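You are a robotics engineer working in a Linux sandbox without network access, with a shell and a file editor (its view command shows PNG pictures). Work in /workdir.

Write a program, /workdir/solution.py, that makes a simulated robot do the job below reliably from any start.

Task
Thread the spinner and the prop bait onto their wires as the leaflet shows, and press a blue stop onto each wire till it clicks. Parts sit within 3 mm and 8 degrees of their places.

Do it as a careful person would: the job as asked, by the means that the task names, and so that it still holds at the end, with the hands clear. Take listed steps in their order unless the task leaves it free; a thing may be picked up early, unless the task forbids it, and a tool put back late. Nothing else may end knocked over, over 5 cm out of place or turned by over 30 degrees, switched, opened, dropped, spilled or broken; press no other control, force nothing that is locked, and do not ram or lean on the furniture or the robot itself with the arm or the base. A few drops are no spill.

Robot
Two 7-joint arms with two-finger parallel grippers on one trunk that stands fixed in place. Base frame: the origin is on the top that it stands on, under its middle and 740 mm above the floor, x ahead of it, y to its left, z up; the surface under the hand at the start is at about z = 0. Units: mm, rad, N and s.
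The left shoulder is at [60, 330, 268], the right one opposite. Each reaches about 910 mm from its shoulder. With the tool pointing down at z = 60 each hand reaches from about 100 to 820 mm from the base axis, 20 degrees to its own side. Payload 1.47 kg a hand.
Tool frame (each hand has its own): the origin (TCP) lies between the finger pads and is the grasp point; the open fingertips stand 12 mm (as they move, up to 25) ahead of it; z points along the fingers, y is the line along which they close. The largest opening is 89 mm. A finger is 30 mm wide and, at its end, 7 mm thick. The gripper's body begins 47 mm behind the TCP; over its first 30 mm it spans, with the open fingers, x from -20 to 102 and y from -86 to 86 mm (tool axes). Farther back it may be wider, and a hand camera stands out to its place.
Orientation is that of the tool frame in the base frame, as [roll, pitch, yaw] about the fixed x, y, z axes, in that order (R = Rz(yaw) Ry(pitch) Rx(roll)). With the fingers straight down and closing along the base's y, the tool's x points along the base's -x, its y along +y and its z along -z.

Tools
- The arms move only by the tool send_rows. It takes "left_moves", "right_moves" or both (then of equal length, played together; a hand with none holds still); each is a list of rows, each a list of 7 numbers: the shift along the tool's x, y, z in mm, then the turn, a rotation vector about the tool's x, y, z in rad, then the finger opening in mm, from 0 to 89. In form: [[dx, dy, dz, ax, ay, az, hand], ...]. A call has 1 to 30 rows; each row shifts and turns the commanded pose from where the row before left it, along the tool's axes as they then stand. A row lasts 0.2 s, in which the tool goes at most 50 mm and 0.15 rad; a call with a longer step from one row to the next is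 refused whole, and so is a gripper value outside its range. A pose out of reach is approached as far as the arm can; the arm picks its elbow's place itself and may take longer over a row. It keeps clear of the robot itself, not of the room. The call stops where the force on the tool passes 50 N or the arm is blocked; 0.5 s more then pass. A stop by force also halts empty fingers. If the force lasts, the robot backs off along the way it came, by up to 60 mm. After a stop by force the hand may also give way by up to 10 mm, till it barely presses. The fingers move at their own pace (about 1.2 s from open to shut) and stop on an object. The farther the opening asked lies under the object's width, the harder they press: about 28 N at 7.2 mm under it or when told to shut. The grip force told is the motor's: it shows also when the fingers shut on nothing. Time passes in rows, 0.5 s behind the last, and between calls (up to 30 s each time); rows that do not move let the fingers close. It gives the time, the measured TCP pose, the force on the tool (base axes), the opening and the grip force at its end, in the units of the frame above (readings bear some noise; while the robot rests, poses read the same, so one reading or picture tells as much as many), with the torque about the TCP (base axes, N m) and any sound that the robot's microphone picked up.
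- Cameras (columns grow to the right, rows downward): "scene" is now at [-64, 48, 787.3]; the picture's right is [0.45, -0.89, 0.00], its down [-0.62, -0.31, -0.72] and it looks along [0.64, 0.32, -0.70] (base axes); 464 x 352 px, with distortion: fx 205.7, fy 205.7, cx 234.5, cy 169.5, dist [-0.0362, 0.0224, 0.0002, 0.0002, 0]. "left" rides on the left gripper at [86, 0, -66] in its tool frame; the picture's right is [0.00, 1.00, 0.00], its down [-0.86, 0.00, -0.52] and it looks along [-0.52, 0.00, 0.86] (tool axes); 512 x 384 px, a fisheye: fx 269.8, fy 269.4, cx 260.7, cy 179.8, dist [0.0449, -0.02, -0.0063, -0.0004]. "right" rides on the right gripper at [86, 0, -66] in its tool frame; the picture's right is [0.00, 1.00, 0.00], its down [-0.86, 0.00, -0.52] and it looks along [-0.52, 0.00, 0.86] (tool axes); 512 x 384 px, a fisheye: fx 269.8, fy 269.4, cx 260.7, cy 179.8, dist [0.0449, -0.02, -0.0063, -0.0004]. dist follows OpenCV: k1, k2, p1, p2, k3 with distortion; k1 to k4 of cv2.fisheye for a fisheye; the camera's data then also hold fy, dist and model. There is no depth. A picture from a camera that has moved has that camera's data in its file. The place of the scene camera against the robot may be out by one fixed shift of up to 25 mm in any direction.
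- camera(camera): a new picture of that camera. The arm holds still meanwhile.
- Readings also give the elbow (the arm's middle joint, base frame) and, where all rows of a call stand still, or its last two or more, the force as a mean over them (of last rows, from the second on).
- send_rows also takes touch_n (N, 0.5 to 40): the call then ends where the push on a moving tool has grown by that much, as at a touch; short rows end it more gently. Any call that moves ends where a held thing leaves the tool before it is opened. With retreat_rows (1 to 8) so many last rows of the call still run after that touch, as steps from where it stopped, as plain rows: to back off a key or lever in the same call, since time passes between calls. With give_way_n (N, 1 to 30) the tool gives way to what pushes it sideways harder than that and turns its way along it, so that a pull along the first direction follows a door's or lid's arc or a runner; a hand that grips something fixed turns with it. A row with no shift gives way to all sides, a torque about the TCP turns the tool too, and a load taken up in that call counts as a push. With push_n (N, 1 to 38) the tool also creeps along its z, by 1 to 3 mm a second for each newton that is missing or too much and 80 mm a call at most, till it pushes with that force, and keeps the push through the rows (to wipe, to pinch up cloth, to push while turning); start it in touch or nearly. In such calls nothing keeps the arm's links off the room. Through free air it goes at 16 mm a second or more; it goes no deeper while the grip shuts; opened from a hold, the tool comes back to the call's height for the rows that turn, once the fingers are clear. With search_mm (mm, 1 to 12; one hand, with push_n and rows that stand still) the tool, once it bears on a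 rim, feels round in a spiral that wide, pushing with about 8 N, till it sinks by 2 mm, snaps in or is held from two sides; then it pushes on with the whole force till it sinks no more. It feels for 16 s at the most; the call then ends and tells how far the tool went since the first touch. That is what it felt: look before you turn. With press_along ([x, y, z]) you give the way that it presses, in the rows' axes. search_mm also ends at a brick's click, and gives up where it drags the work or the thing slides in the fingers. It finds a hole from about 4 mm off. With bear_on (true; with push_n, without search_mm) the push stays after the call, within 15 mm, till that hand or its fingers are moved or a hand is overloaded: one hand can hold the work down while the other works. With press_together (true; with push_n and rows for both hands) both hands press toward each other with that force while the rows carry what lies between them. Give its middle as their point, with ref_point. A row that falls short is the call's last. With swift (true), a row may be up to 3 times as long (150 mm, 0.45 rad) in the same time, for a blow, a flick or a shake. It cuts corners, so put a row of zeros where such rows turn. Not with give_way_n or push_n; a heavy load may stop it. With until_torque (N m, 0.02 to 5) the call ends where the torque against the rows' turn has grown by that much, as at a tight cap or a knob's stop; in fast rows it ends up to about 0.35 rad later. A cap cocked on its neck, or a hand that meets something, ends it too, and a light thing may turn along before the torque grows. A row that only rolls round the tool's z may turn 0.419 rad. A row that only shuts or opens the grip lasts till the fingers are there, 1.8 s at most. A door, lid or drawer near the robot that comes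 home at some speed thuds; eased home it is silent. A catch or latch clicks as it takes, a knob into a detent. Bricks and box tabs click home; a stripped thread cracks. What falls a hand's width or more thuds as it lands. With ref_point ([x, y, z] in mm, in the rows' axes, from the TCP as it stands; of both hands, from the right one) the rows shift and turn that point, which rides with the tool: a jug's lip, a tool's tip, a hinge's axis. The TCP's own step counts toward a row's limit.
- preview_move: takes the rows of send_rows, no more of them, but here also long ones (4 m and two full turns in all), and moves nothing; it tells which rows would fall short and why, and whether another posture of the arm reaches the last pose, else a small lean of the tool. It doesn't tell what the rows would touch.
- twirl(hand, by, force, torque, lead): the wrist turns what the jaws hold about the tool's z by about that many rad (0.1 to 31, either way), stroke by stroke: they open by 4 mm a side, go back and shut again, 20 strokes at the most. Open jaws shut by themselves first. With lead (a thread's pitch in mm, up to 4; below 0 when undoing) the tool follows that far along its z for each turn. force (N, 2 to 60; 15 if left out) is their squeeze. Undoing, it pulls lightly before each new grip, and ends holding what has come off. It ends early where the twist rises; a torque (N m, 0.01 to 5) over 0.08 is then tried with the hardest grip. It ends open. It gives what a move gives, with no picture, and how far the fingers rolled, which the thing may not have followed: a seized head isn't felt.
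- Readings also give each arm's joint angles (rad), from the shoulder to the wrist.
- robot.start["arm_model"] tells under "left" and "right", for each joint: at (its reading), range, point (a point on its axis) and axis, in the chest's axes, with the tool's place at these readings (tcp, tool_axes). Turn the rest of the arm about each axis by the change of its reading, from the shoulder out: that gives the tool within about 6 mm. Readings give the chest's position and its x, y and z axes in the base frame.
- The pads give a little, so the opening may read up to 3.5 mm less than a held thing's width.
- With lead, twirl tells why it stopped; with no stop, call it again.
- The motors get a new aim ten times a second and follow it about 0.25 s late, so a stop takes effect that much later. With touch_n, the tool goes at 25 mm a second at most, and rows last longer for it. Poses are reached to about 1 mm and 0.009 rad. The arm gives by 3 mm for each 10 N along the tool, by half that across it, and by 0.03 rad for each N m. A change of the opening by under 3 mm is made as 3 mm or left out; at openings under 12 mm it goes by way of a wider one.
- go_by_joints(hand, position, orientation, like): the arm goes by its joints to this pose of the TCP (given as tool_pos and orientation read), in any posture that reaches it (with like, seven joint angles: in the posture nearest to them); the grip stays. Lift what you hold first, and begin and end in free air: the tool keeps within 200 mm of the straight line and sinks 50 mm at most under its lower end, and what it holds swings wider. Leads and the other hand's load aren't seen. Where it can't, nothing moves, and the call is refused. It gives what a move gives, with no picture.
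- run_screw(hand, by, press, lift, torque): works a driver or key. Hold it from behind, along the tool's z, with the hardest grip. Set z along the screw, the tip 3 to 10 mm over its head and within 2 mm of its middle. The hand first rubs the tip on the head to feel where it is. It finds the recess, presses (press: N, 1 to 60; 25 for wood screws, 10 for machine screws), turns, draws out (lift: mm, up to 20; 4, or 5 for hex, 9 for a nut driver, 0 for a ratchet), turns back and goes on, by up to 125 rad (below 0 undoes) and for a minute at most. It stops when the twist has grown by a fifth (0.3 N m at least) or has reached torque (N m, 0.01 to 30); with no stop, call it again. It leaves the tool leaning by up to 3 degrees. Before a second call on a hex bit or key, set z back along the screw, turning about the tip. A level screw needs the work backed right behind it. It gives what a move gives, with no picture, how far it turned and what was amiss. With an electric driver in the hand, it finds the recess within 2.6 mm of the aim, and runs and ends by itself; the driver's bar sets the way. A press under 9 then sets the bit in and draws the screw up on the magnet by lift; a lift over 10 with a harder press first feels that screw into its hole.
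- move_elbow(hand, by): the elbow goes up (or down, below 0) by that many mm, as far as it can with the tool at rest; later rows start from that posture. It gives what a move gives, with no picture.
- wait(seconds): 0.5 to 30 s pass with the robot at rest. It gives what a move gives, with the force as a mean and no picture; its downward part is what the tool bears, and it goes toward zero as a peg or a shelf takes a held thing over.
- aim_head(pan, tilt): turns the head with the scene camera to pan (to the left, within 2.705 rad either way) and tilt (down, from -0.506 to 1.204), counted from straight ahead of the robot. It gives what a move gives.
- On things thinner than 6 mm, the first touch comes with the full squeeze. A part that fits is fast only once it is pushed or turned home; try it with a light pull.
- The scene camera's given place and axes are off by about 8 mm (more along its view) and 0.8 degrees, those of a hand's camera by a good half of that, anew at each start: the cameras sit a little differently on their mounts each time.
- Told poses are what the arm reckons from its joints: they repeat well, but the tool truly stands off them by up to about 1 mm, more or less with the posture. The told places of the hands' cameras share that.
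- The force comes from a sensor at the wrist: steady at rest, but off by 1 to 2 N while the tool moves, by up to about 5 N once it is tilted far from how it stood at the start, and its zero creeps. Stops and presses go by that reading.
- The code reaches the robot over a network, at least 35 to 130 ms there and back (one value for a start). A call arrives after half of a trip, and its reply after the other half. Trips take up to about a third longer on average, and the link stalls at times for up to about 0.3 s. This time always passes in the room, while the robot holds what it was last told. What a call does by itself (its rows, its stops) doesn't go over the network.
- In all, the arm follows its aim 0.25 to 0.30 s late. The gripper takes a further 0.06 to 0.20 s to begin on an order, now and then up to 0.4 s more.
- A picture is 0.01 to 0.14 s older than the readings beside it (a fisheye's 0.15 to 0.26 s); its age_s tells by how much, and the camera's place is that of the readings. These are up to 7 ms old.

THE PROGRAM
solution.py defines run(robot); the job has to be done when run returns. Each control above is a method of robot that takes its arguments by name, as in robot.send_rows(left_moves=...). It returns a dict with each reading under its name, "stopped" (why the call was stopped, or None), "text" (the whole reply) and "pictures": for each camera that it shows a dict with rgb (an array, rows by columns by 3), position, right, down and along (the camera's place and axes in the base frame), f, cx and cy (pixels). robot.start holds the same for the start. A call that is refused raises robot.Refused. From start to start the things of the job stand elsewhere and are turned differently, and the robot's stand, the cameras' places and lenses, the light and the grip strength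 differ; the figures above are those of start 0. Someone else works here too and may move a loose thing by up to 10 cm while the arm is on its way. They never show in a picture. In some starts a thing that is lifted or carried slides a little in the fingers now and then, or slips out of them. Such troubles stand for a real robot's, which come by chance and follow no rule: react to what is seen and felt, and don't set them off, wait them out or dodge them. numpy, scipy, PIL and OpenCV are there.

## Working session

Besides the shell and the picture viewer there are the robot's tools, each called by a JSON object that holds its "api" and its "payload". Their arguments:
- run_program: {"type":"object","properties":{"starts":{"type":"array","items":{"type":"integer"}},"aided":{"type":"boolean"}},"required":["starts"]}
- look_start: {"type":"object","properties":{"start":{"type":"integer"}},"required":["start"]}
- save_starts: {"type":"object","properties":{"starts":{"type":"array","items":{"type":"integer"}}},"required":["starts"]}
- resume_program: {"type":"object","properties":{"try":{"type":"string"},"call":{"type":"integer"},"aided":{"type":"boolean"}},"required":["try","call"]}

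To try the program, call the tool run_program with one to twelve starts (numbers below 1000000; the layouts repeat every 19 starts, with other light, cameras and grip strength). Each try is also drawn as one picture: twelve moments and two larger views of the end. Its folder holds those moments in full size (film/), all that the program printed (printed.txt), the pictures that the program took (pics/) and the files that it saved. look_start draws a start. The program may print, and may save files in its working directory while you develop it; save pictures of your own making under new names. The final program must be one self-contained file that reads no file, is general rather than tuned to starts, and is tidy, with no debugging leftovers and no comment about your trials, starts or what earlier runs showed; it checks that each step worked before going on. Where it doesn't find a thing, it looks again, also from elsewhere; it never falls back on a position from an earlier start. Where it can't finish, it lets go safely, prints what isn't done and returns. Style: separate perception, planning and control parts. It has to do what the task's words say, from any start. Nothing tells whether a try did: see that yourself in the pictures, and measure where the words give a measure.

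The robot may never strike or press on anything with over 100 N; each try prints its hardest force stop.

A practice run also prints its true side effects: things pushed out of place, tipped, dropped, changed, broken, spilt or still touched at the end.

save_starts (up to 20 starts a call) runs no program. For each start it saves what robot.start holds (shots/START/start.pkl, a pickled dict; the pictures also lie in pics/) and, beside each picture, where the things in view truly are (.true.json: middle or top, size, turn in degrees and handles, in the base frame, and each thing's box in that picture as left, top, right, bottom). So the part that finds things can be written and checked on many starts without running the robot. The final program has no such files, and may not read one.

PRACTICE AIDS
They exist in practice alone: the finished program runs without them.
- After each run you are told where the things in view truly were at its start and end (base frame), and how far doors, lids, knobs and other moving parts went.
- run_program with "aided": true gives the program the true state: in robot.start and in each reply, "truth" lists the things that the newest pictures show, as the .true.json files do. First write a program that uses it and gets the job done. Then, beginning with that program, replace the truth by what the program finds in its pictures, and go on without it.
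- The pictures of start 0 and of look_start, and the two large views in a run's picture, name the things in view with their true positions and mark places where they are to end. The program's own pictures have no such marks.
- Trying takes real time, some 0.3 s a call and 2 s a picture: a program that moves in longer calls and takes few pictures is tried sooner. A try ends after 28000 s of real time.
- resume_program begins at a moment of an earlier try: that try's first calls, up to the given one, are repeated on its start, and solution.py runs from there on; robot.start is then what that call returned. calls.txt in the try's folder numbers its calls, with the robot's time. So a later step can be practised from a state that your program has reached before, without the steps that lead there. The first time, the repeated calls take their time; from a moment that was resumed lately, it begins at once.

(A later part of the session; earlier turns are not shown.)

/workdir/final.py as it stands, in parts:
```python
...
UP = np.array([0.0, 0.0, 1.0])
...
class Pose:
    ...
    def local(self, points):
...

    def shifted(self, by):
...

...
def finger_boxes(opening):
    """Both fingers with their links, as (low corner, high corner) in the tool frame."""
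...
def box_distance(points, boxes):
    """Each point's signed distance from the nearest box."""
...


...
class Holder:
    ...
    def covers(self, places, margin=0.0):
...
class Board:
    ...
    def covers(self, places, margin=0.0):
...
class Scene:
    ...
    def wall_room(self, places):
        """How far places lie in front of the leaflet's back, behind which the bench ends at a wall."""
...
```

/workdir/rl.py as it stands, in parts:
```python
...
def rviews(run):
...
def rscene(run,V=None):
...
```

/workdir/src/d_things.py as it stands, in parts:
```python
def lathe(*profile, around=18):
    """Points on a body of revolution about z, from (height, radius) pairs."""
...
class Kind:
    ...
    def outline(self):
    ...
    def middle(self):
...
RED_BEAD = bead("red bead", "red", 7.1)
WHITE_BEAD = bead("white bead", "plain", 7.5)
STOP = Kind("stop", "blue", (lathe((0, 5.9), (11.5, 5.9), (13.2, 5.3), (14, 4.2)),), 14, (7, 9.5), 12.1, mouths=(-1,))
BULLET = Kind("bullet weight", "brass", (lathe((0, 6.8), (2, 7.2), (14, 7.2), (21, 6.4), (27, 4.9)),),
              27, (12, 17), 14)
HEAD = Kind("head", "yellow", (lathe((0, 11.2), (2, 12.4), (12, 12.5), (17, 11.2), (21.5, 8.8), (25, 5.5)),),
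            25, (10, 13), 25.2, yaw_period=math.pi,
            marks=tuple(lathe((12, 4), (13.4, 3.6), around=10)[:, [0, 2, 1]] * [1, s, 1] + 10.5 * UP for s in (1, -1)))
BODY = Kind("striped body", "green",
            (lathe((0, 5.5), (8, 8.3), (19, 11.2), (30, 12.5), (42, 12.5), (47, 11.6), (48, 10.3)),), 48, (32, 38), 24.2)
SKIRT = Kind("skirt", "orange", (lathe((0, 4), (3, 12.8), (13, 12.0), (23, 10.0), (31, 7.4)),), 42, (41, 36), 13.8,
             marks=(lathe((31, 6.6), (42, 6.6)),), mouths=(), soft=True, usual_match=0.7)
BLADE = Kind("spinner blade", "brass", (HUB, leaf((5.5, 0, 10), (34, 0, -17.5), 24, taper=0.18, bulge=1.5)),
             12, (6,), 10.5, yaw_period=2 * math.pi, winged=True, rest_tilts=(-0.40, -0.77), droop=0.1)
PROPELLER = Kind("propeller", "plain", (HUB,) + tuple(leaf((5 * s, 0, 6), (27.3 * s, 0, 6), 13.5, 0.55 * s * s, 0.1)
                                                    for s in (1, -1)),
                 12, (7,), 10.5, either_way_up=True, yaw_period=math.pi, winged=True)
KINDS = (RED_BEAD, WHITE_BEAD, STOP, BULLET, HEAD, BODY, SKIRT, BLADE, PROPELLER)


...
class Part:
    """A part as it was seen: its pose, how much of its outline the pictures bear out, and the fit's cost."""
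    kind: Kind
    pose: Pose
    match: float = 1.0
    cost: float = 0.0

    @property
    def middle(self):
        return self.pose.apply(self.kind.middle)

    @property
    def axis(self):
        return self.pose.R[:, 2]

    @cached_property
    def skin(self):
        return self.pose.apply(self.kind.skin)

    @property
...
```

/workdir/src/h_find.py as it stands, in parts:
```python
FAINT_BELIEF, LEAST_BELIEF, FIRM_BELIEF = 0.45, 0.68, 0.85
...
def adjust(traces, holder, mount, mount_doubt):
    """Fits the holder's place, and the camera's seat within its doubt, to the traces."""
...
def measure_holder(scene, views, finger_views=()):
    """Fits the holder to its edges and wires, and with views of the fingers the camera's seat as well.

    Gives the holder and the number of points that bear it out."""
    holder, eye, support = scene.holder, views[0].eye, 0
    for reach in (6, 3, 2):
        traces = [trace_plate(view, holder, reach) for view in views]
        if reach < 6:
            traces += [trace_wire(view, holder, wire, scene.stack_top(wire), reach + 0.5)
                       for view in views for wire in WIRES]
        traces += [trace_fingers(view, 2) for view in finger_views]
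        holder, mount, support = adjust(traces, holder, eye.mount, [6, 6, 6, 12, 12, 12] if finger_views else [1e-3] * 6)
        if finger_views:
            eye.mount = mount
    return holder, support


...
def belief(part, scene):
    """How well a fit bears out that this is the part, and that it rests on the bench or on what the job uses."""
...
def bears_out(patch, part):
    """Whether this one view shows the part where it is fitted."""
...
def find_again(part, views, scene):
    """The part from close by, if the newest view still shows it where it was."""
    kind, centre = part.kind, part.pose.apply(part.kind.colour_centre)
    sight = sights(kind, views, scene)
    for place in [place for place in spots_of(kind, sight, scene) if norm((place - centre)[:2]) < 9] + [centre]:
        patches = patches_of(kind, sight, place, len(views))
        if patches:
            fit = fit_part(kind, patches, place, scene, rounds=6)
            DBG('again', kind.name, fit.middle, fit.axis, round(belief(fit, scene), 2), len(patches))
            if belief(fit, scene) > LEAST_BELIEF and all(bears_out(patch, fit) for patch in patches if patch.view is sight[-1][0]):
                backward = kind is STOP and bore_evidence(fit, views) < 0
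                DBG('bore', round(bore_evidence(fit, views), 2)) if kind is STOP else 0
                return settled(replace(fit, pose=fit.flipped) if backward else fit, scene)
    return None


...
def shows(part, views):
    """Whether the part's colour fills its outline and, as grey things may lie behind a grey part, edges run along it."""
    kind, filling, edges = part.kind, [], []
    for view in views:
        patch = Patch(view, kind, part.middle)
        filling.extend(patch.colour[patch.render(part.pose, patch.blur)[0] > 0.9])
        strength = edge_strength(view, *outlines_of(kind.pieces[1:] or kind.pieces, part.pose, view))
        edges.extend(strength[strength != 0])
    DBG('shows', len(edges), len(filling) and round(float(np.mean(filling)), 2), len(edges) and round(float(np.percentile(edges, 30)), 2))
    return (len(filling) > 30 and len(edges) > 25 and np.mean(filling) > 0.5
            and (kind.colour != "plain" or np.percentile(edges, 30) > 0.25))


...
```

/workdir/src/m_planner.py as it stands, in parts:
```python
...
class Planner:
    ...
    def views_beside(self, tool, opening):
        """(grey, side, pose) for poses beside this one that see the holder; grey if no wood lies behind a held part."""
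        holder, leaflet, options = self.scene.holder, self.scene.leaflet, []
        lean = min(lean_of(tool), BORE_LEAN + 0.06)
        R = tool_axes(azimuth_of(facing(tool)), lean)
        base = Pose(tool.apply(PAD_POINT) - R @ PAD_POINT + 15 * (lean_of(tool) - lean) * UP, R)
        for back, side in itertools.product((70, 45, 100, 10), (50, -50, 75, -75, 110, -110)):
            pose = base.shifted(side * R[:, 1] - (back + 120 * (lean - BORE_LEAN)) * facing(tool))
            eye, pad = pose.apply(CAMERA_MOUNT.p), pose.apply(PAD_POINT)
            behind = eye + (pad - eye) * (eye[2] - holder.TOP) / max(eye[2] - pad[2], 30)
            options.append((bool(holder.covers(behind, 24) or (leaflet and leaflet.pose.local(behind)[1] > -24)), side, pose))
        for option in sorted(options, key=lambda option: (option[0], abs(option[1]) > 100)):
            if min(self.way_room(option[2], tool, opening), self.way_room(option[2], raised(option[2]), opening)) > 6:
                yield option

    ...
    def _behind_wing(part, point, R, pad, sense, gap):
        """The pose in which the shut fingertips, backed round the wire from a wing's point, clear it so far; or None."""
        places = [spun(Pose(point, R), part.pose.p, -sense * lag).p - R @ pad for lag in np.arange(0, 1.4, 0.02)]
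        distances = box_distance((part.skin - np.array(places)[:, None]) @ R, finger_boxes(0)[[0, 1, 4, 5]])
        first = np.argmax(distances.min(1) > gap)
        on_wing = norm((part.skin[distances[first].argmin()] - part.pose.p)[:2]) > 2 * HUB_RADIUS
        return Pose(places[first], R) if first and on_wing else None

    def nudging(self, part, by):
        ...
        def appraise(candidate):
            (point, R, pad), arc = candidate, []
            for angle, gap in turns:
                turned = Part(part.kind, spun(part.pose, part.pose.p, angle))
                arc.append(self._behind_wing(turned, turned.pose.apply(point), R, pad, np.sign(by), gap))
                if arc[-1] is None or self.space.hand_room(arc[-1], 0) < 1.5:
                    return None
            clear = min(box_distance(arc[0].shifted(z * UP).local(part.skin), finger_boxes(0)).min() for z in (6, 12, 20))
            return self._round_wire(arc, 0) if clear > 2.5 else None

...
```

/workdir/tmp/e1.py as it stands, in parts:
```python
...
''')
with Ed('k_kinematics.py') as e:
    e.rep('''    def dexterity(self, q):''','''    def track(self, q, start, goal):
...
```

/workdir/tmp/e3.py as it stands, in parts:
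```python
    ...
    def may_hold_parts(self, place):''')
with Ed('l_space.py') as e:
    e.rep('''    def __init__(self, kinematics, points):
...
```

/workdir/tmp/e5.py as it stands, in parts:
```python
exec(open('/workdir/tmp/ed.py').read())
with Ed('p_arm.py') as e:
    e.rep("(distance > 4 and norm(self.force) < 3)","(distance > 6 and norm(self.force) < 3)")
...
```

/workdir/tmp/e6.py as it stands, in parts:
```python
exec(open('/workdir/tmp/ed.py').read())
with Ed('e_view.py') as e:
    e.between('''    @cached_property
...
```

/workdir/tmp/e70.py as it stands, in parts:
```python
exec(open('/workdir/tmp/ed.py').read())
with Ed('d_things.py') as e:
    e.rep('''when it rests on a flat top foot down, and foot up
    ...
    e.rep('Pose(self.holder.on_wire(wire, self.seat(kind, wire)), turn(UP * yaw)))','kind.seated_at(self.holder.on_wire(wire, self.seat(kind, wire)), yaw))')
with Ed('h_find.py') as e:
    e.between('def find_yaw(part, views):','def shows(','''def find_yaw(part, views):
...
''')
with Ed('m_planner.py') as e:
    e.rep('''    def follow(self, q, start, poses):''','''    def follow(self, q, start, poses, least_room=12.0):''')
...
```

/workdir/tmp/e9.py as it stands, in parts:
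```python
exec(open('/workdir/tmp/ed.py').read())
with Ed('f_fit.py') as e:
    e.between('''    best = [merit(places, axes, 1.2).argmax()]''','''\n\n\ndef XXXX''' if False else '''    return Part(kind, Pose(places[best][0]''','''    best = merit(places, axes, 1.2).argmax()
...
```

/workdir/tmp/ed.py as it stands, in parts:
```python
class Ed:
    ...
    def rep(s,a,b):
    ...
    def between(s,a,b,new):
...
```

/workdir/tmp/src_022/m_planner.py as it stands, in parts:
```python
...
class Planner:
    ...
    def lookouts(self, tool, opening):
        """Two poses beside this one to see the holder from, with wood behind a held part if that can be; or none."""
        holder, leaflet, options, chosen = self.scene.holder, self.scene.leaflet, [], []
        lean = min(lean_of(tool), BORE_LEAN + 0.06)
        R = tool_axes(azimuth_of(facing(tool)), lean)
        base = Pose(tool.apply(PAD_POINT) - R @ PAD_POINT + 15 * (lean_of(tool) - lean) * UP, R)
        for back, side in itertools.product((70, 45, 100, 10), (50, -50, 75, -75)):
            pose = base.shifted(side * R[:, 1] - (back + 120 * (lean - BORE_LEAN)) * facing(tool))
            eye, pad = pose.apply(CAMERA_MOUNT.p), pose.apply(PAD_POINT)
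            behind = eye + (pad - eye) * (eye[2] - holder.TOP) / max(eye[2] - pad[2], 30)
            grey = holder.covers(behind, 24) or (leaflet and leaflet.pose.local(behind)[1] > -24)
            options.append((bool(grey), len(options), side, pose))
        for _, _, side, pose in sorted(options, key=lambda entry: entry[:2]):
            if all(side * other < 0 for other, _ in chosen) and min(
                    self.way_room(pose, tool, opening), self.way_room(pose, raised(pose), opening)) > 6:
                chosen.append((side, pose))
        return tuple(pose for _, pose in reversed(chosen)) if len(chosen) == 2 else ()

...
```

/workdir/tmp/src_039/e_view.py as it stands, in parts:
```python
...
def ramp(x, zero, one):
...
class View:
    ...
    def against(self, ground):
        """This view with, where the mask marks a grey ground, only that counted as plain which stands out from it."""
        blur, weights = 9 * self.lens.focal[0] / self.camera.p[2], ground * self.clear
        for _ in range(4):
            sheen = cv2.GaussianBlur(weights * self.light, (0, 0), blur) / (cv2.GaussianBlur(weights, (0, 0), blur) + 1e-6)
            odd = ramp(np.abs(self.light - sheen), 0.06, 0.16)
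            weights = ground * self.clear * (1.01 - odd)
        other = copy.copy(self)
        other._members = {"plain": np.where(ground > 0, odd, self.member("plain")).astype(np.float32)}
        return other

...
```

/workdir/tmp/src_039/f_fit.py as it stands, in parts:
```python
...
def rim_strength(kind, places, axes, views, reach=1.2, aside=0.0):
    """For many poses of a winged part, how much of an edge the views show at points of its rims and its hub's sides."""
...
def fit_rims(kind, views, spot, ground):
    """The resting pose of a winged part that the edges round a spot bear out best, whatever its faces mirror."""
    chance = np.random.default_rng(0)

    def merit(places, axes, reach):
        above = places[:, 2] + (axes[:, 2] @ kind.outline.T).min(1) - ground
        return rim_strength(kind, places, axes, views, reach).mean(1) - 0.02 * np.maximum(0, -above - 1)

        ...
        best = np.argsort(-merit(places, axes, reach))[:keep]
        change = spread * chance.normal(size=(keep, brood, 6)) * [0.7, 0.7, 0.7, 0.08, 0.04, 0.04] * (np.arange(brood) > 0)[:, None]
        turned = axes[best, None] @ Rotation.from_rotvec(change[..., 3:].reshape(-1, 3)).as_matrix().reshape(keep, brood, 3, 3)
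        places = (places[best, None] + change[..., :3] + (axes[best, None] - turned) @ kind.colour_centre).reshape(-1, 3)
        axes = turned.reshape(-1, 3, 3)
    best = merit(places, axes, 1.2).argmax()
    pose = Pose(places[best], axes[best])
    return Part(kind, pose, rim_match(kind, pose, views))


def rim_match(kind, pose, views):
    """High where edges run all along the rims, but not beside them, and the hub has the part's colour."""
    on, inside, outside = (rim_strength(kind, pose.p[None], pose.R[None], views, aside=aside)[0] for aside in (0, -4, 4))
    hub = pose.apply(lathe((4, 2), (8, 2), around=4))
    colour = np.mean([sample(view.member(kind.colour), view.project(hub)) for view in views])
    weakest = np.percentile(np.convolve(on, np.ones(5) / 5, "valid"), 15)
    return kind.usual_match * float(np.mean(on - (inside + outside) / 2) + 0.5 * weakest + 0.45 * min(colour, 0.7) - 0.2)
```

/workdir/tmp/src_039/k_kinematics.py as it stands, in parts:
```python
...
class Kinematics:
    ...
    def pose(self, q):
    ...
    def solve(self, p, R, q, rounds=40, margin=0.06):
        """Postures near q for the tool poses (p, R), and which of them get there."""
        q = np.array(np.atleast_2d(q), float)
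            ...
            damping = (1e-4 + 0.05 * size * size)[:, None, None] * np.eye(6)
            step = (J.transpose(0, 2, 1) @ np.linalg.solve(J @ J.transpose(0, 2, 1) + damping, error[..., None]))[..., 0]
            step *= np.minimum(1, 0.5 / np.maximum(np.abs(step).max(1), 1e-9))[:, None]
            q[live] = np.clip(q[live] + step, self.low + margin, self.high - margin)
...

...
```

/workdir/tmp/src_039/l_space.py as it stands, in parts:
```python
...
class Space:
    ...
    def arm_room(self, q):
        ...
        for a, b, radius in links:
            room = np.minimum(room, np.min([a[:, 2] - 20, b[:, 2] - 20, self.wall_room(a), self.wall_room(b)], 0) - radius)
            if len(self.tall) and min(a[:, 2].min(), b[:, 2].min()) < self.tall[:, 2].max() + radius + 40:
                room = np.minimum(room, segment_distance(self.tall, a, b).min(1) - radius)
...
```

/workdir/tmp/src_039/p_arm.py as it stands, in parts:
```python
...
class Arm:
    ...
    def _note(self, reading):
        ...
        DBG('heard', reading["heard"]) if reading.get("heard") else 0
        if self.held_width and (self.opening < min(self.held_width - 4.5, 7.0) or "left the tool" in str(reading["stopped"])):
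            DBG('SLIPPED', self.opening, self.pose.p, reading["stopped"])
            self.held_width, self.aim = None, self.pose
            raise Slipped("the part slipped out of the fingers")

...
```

```bash
cd /workdir; cp -r src tmp/src_before40; grep -n "KINDS\|\.inverted" *.py tmp/RESUME tmp/NUDGE tmp/t74.py tmp/mc.py tmp/pl1.py | grep -v "^final" | head; python - <<'E'
exec(open('/workdir/tmp/ed.py').read())
with Ed('d_things.py') as e:
    e.rep('''(lathe((0, 5.5), (8, 8.3), (19, 11.2), (30, 12.5), (42, 12.5), (47, 11.6), (48, 10.3)),), 48, (32, 38), 24.2)''',
          '''(lathe((0, 5.5), (8, 8.3), (19, 11.2), (30, 12.5), (42, 12.5), (47, 11.6), (48, 10.3)),),
            48, (32, 38), 24.2)''')
    e.rep('KINDS = (RED_BEAD, WHITE_BEAD, STOP, BULLET, HEAD, BODY, SKIRT, BLADE, PROPELLER)\n','')
    e.rep('''    @property
    def inverted(self):
        return self.axis[2] < -0.6 and not self.kind.either_way_up

''','')
with Ed('e_view.py') as e:
    e.rep('''            sheen = cv2.GaussianBlur(weights * self.light, (0, 0), blur) / (cv2.GaussianBlur(weights, (0, 0), blur) + 1e-6)
            odd = ramp(np.abs(self.light - sheen), 0.06, 0.16)
''','''            light, share = (cv2.GaussianBlur(image, (0, 0), blur) for image in (weights * self.light, weights))
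            odd = ramp(np.abs(self.light - light / (share + 1e-6)), 0.06, 0.16)
''')
with Ed('f_fit.py') as e:
    e.between('        change = spread * chance.normal','        axes = turned.reshape','''        change = spread * chance.normal(size=(keep, brood, 6)) * [0.7, 0.7, 0.7, 0.08, 0.04, 0.04]
        change[:, 0] = 0
        turns = Rotation.from_rotvec(change[..., 3:].reshape(-1, 3)).as_matrix().reshape(keep, brood, 3, 3)
        turned = axes[best, None] @ turns
        shifts = change[..., :3] + (axes[best, None] - turned) @ kind.colour_centre
        places = (places[best, None] + shifts).reshape(-1, 3)
''')
    e.rep('''    on, inside, outside = (rim_strength(kind, pose.p[None], pose.R[None], views, aside=aside)[0] for aside in (0, -4, 4))
''','''    on, inside, outside = (rim_strength(kind, pose.p[None], pose.R[None], views, aside=aside)[0]
                           for aside in (0, -4, 4))
''')
    e.rep('''    return kind.usual_match * float(np.mean(on - (inside + outside) / 2) + 0.5 * weakest + 0.45 * min(colour, 0.7) - 0.2)
''','''    contrast = np.mean(on - (inside + outside) / 2)
    return kind.usual_match * float(contrast + 0.5 * weakest + 0.45 * min(colour, 0.7) - 0.2)
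''')
with Ed('h_find.py') as e:
    e.rep('''        holder, mount, support = adjust(traces, holder, eye.mount, [6, 6, 6, 12, 12, 12] if finger_views else [1e-3] * 6)
''','''        holder, mount, support = adjust(traces, holder, eye.mount, mount_doubt)
''')
    e.rep('''    holder, eye, support = scene.holder, views[0].eye, 0
''','''    holder, eye, support = scene.holder, views[0].eye, 0
    mount_doubt = [6, 6, 6, 12, 12, 12] if finger_views else [1e-3] * 6
''')
    e.rep('''            if belief(fit, scene) > LEAST_BELIEF and all(bears_out(patch, fit) for patch in patches if patch.view is sight[-1][0]):
''','''            newest = [patch for patch in patches if patch.view is sight[-1][0]]
            if belief(fit, scene) > LEAST_BELIEF and all(bears_out(patch, fit) for patch in newest):
''')
    e.rep('''"""Whether the part's colour fills its outline and, as grey things may lie behind a grey part, edges run along it."""''',
          '''"""Whether the part's colour fills its outline. A grey part needs edges too, as grey things may lie behind it."""''')
    e.rep('''    Gives the holder and the number of points that bear it out."""''','''    Gives the holder and the number of points that bear it out.
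    """''')
with Ed('k_kinematics.py') as e:
    e.rep('''            step = (J.transpose(0, 2, 1) @ np.linalg.solve(J @ J.transpose(0, 2, 1) + damping, error[..., None]))[..., 0]
''','''            across = J.transpose(0, 2, 1)
            step = (across @ np.linalg.solve(J @ across + damping, error[..., None]))[..., 0]
''')
with Ed('l_space.py') as e:
    e.rep('''            room = np.minimum(room, np.min([a[:, 2] - 20, b[:, 2] - 20, self.wall_room(a), self.wall_room(b)], 0) - radius)
''','''            to_bench_or_wall = np.min([a[:, 2] - 20, b[:, 2] - 20, self.wall_room(a), self.wall_room(b)], 0)
            room = np.minimum(room, to_bench_or_wall - radius)
''')
with Ed('m_planner.py') as e:
    e.rep('''            options.append((bool(holder.covers(behind, 24) or (leaflet and leaflet.pose.local(behind)[1] > -24)), side, pose))
''','''            grey = holder.covers(behind, 24) or (leaflet and leaflet.pose.local(behind)[1] > -24)
            options.append((bool(grey), side, pose))
''')
    e.rep('''"""The pose in which the shut fingertips, backed round the wire from a wing's point, clear it so far; or None."""''',
          '''"""The shut fingertips, backed round the wire from a wing's point till they clear it by the gap; or None."""''')
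    e.rep('''            clear = min(box_distance(arc[0].shifted(z * UP).local(part.skin), finger_boxes(0)).min() for z in (6, 12, 20))
''','''            way_down = [arc[0].shifted(z * UP) for z in (6, 12, 20)]
            clear = min(box_distance(tool.local(part.skin), finger_boxes(0)).min() for tool in way_down)
''')
with Ed('p_arm.py') as e:
    e.rep('''        if self.held_width and (self.opening < min(self.held_width - 4.5, 7.0) or "left the tool" in str(reading["stopped"])):
''','''        if self.held_width and (self.opening < min(self.held_width - 4.5, 7.0)
                                or "left the tool" in str(reading["stopped"])):
''')
E
echo 'KINDS=(RED_BEAD, WHITE_BEAD, STOP, BULLET, HEAD, BODY, SKIRT, BLADE, PROPELLER)' >> hooks.py
python build.py; python tmp/lint.py; cat > tmp/t91.py <<'E'
exec(open('/workdir/rl.py').read())
V=rviews('039_start44'); sc=rscene('039_start44',V); print([(p.kind.name,p.middle.round()) for p in sc.loose])
p=[p for p in sc.loose if p.kind is PROPELLER][0]
f=fit_rims(PROPELLER,V[:9],p.middle,12); print(f.middle,f.match)
E
python tmp/t91.py; ls tmp/EXP tmp/INJECT
```

```text
2914 lines; []
[('skirt', array([811., 374.,  21.])), ('striped body', array([526., 258.,  12.])), ('red bead', array([734., 530.,  19.])), ('white bead', array([296., 229.,   7.])), ('spinner blade', array([519., 526.,   7.])), ('head', array([599., 614.,  13.])), ('red bead', array([430., 317.,   7.])), ('bullet weight', array([653., 562.,  26.])), ('stop', array([535., 241.,   7.])), ('propeller', array([416., 233.,  26.])), ('white bead', array([829., 501.,   7.])), ('propeller', array([461., 189.,  26.])), ('stop', array([462., 459.,   7.]))]
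[416.25 233.66  26.  ] 0.7855224897194636
ls: cannot access 'tmp/EXP': No such file or directory
ls: cannot access 'tmp/INJECT': No such file or directory
```

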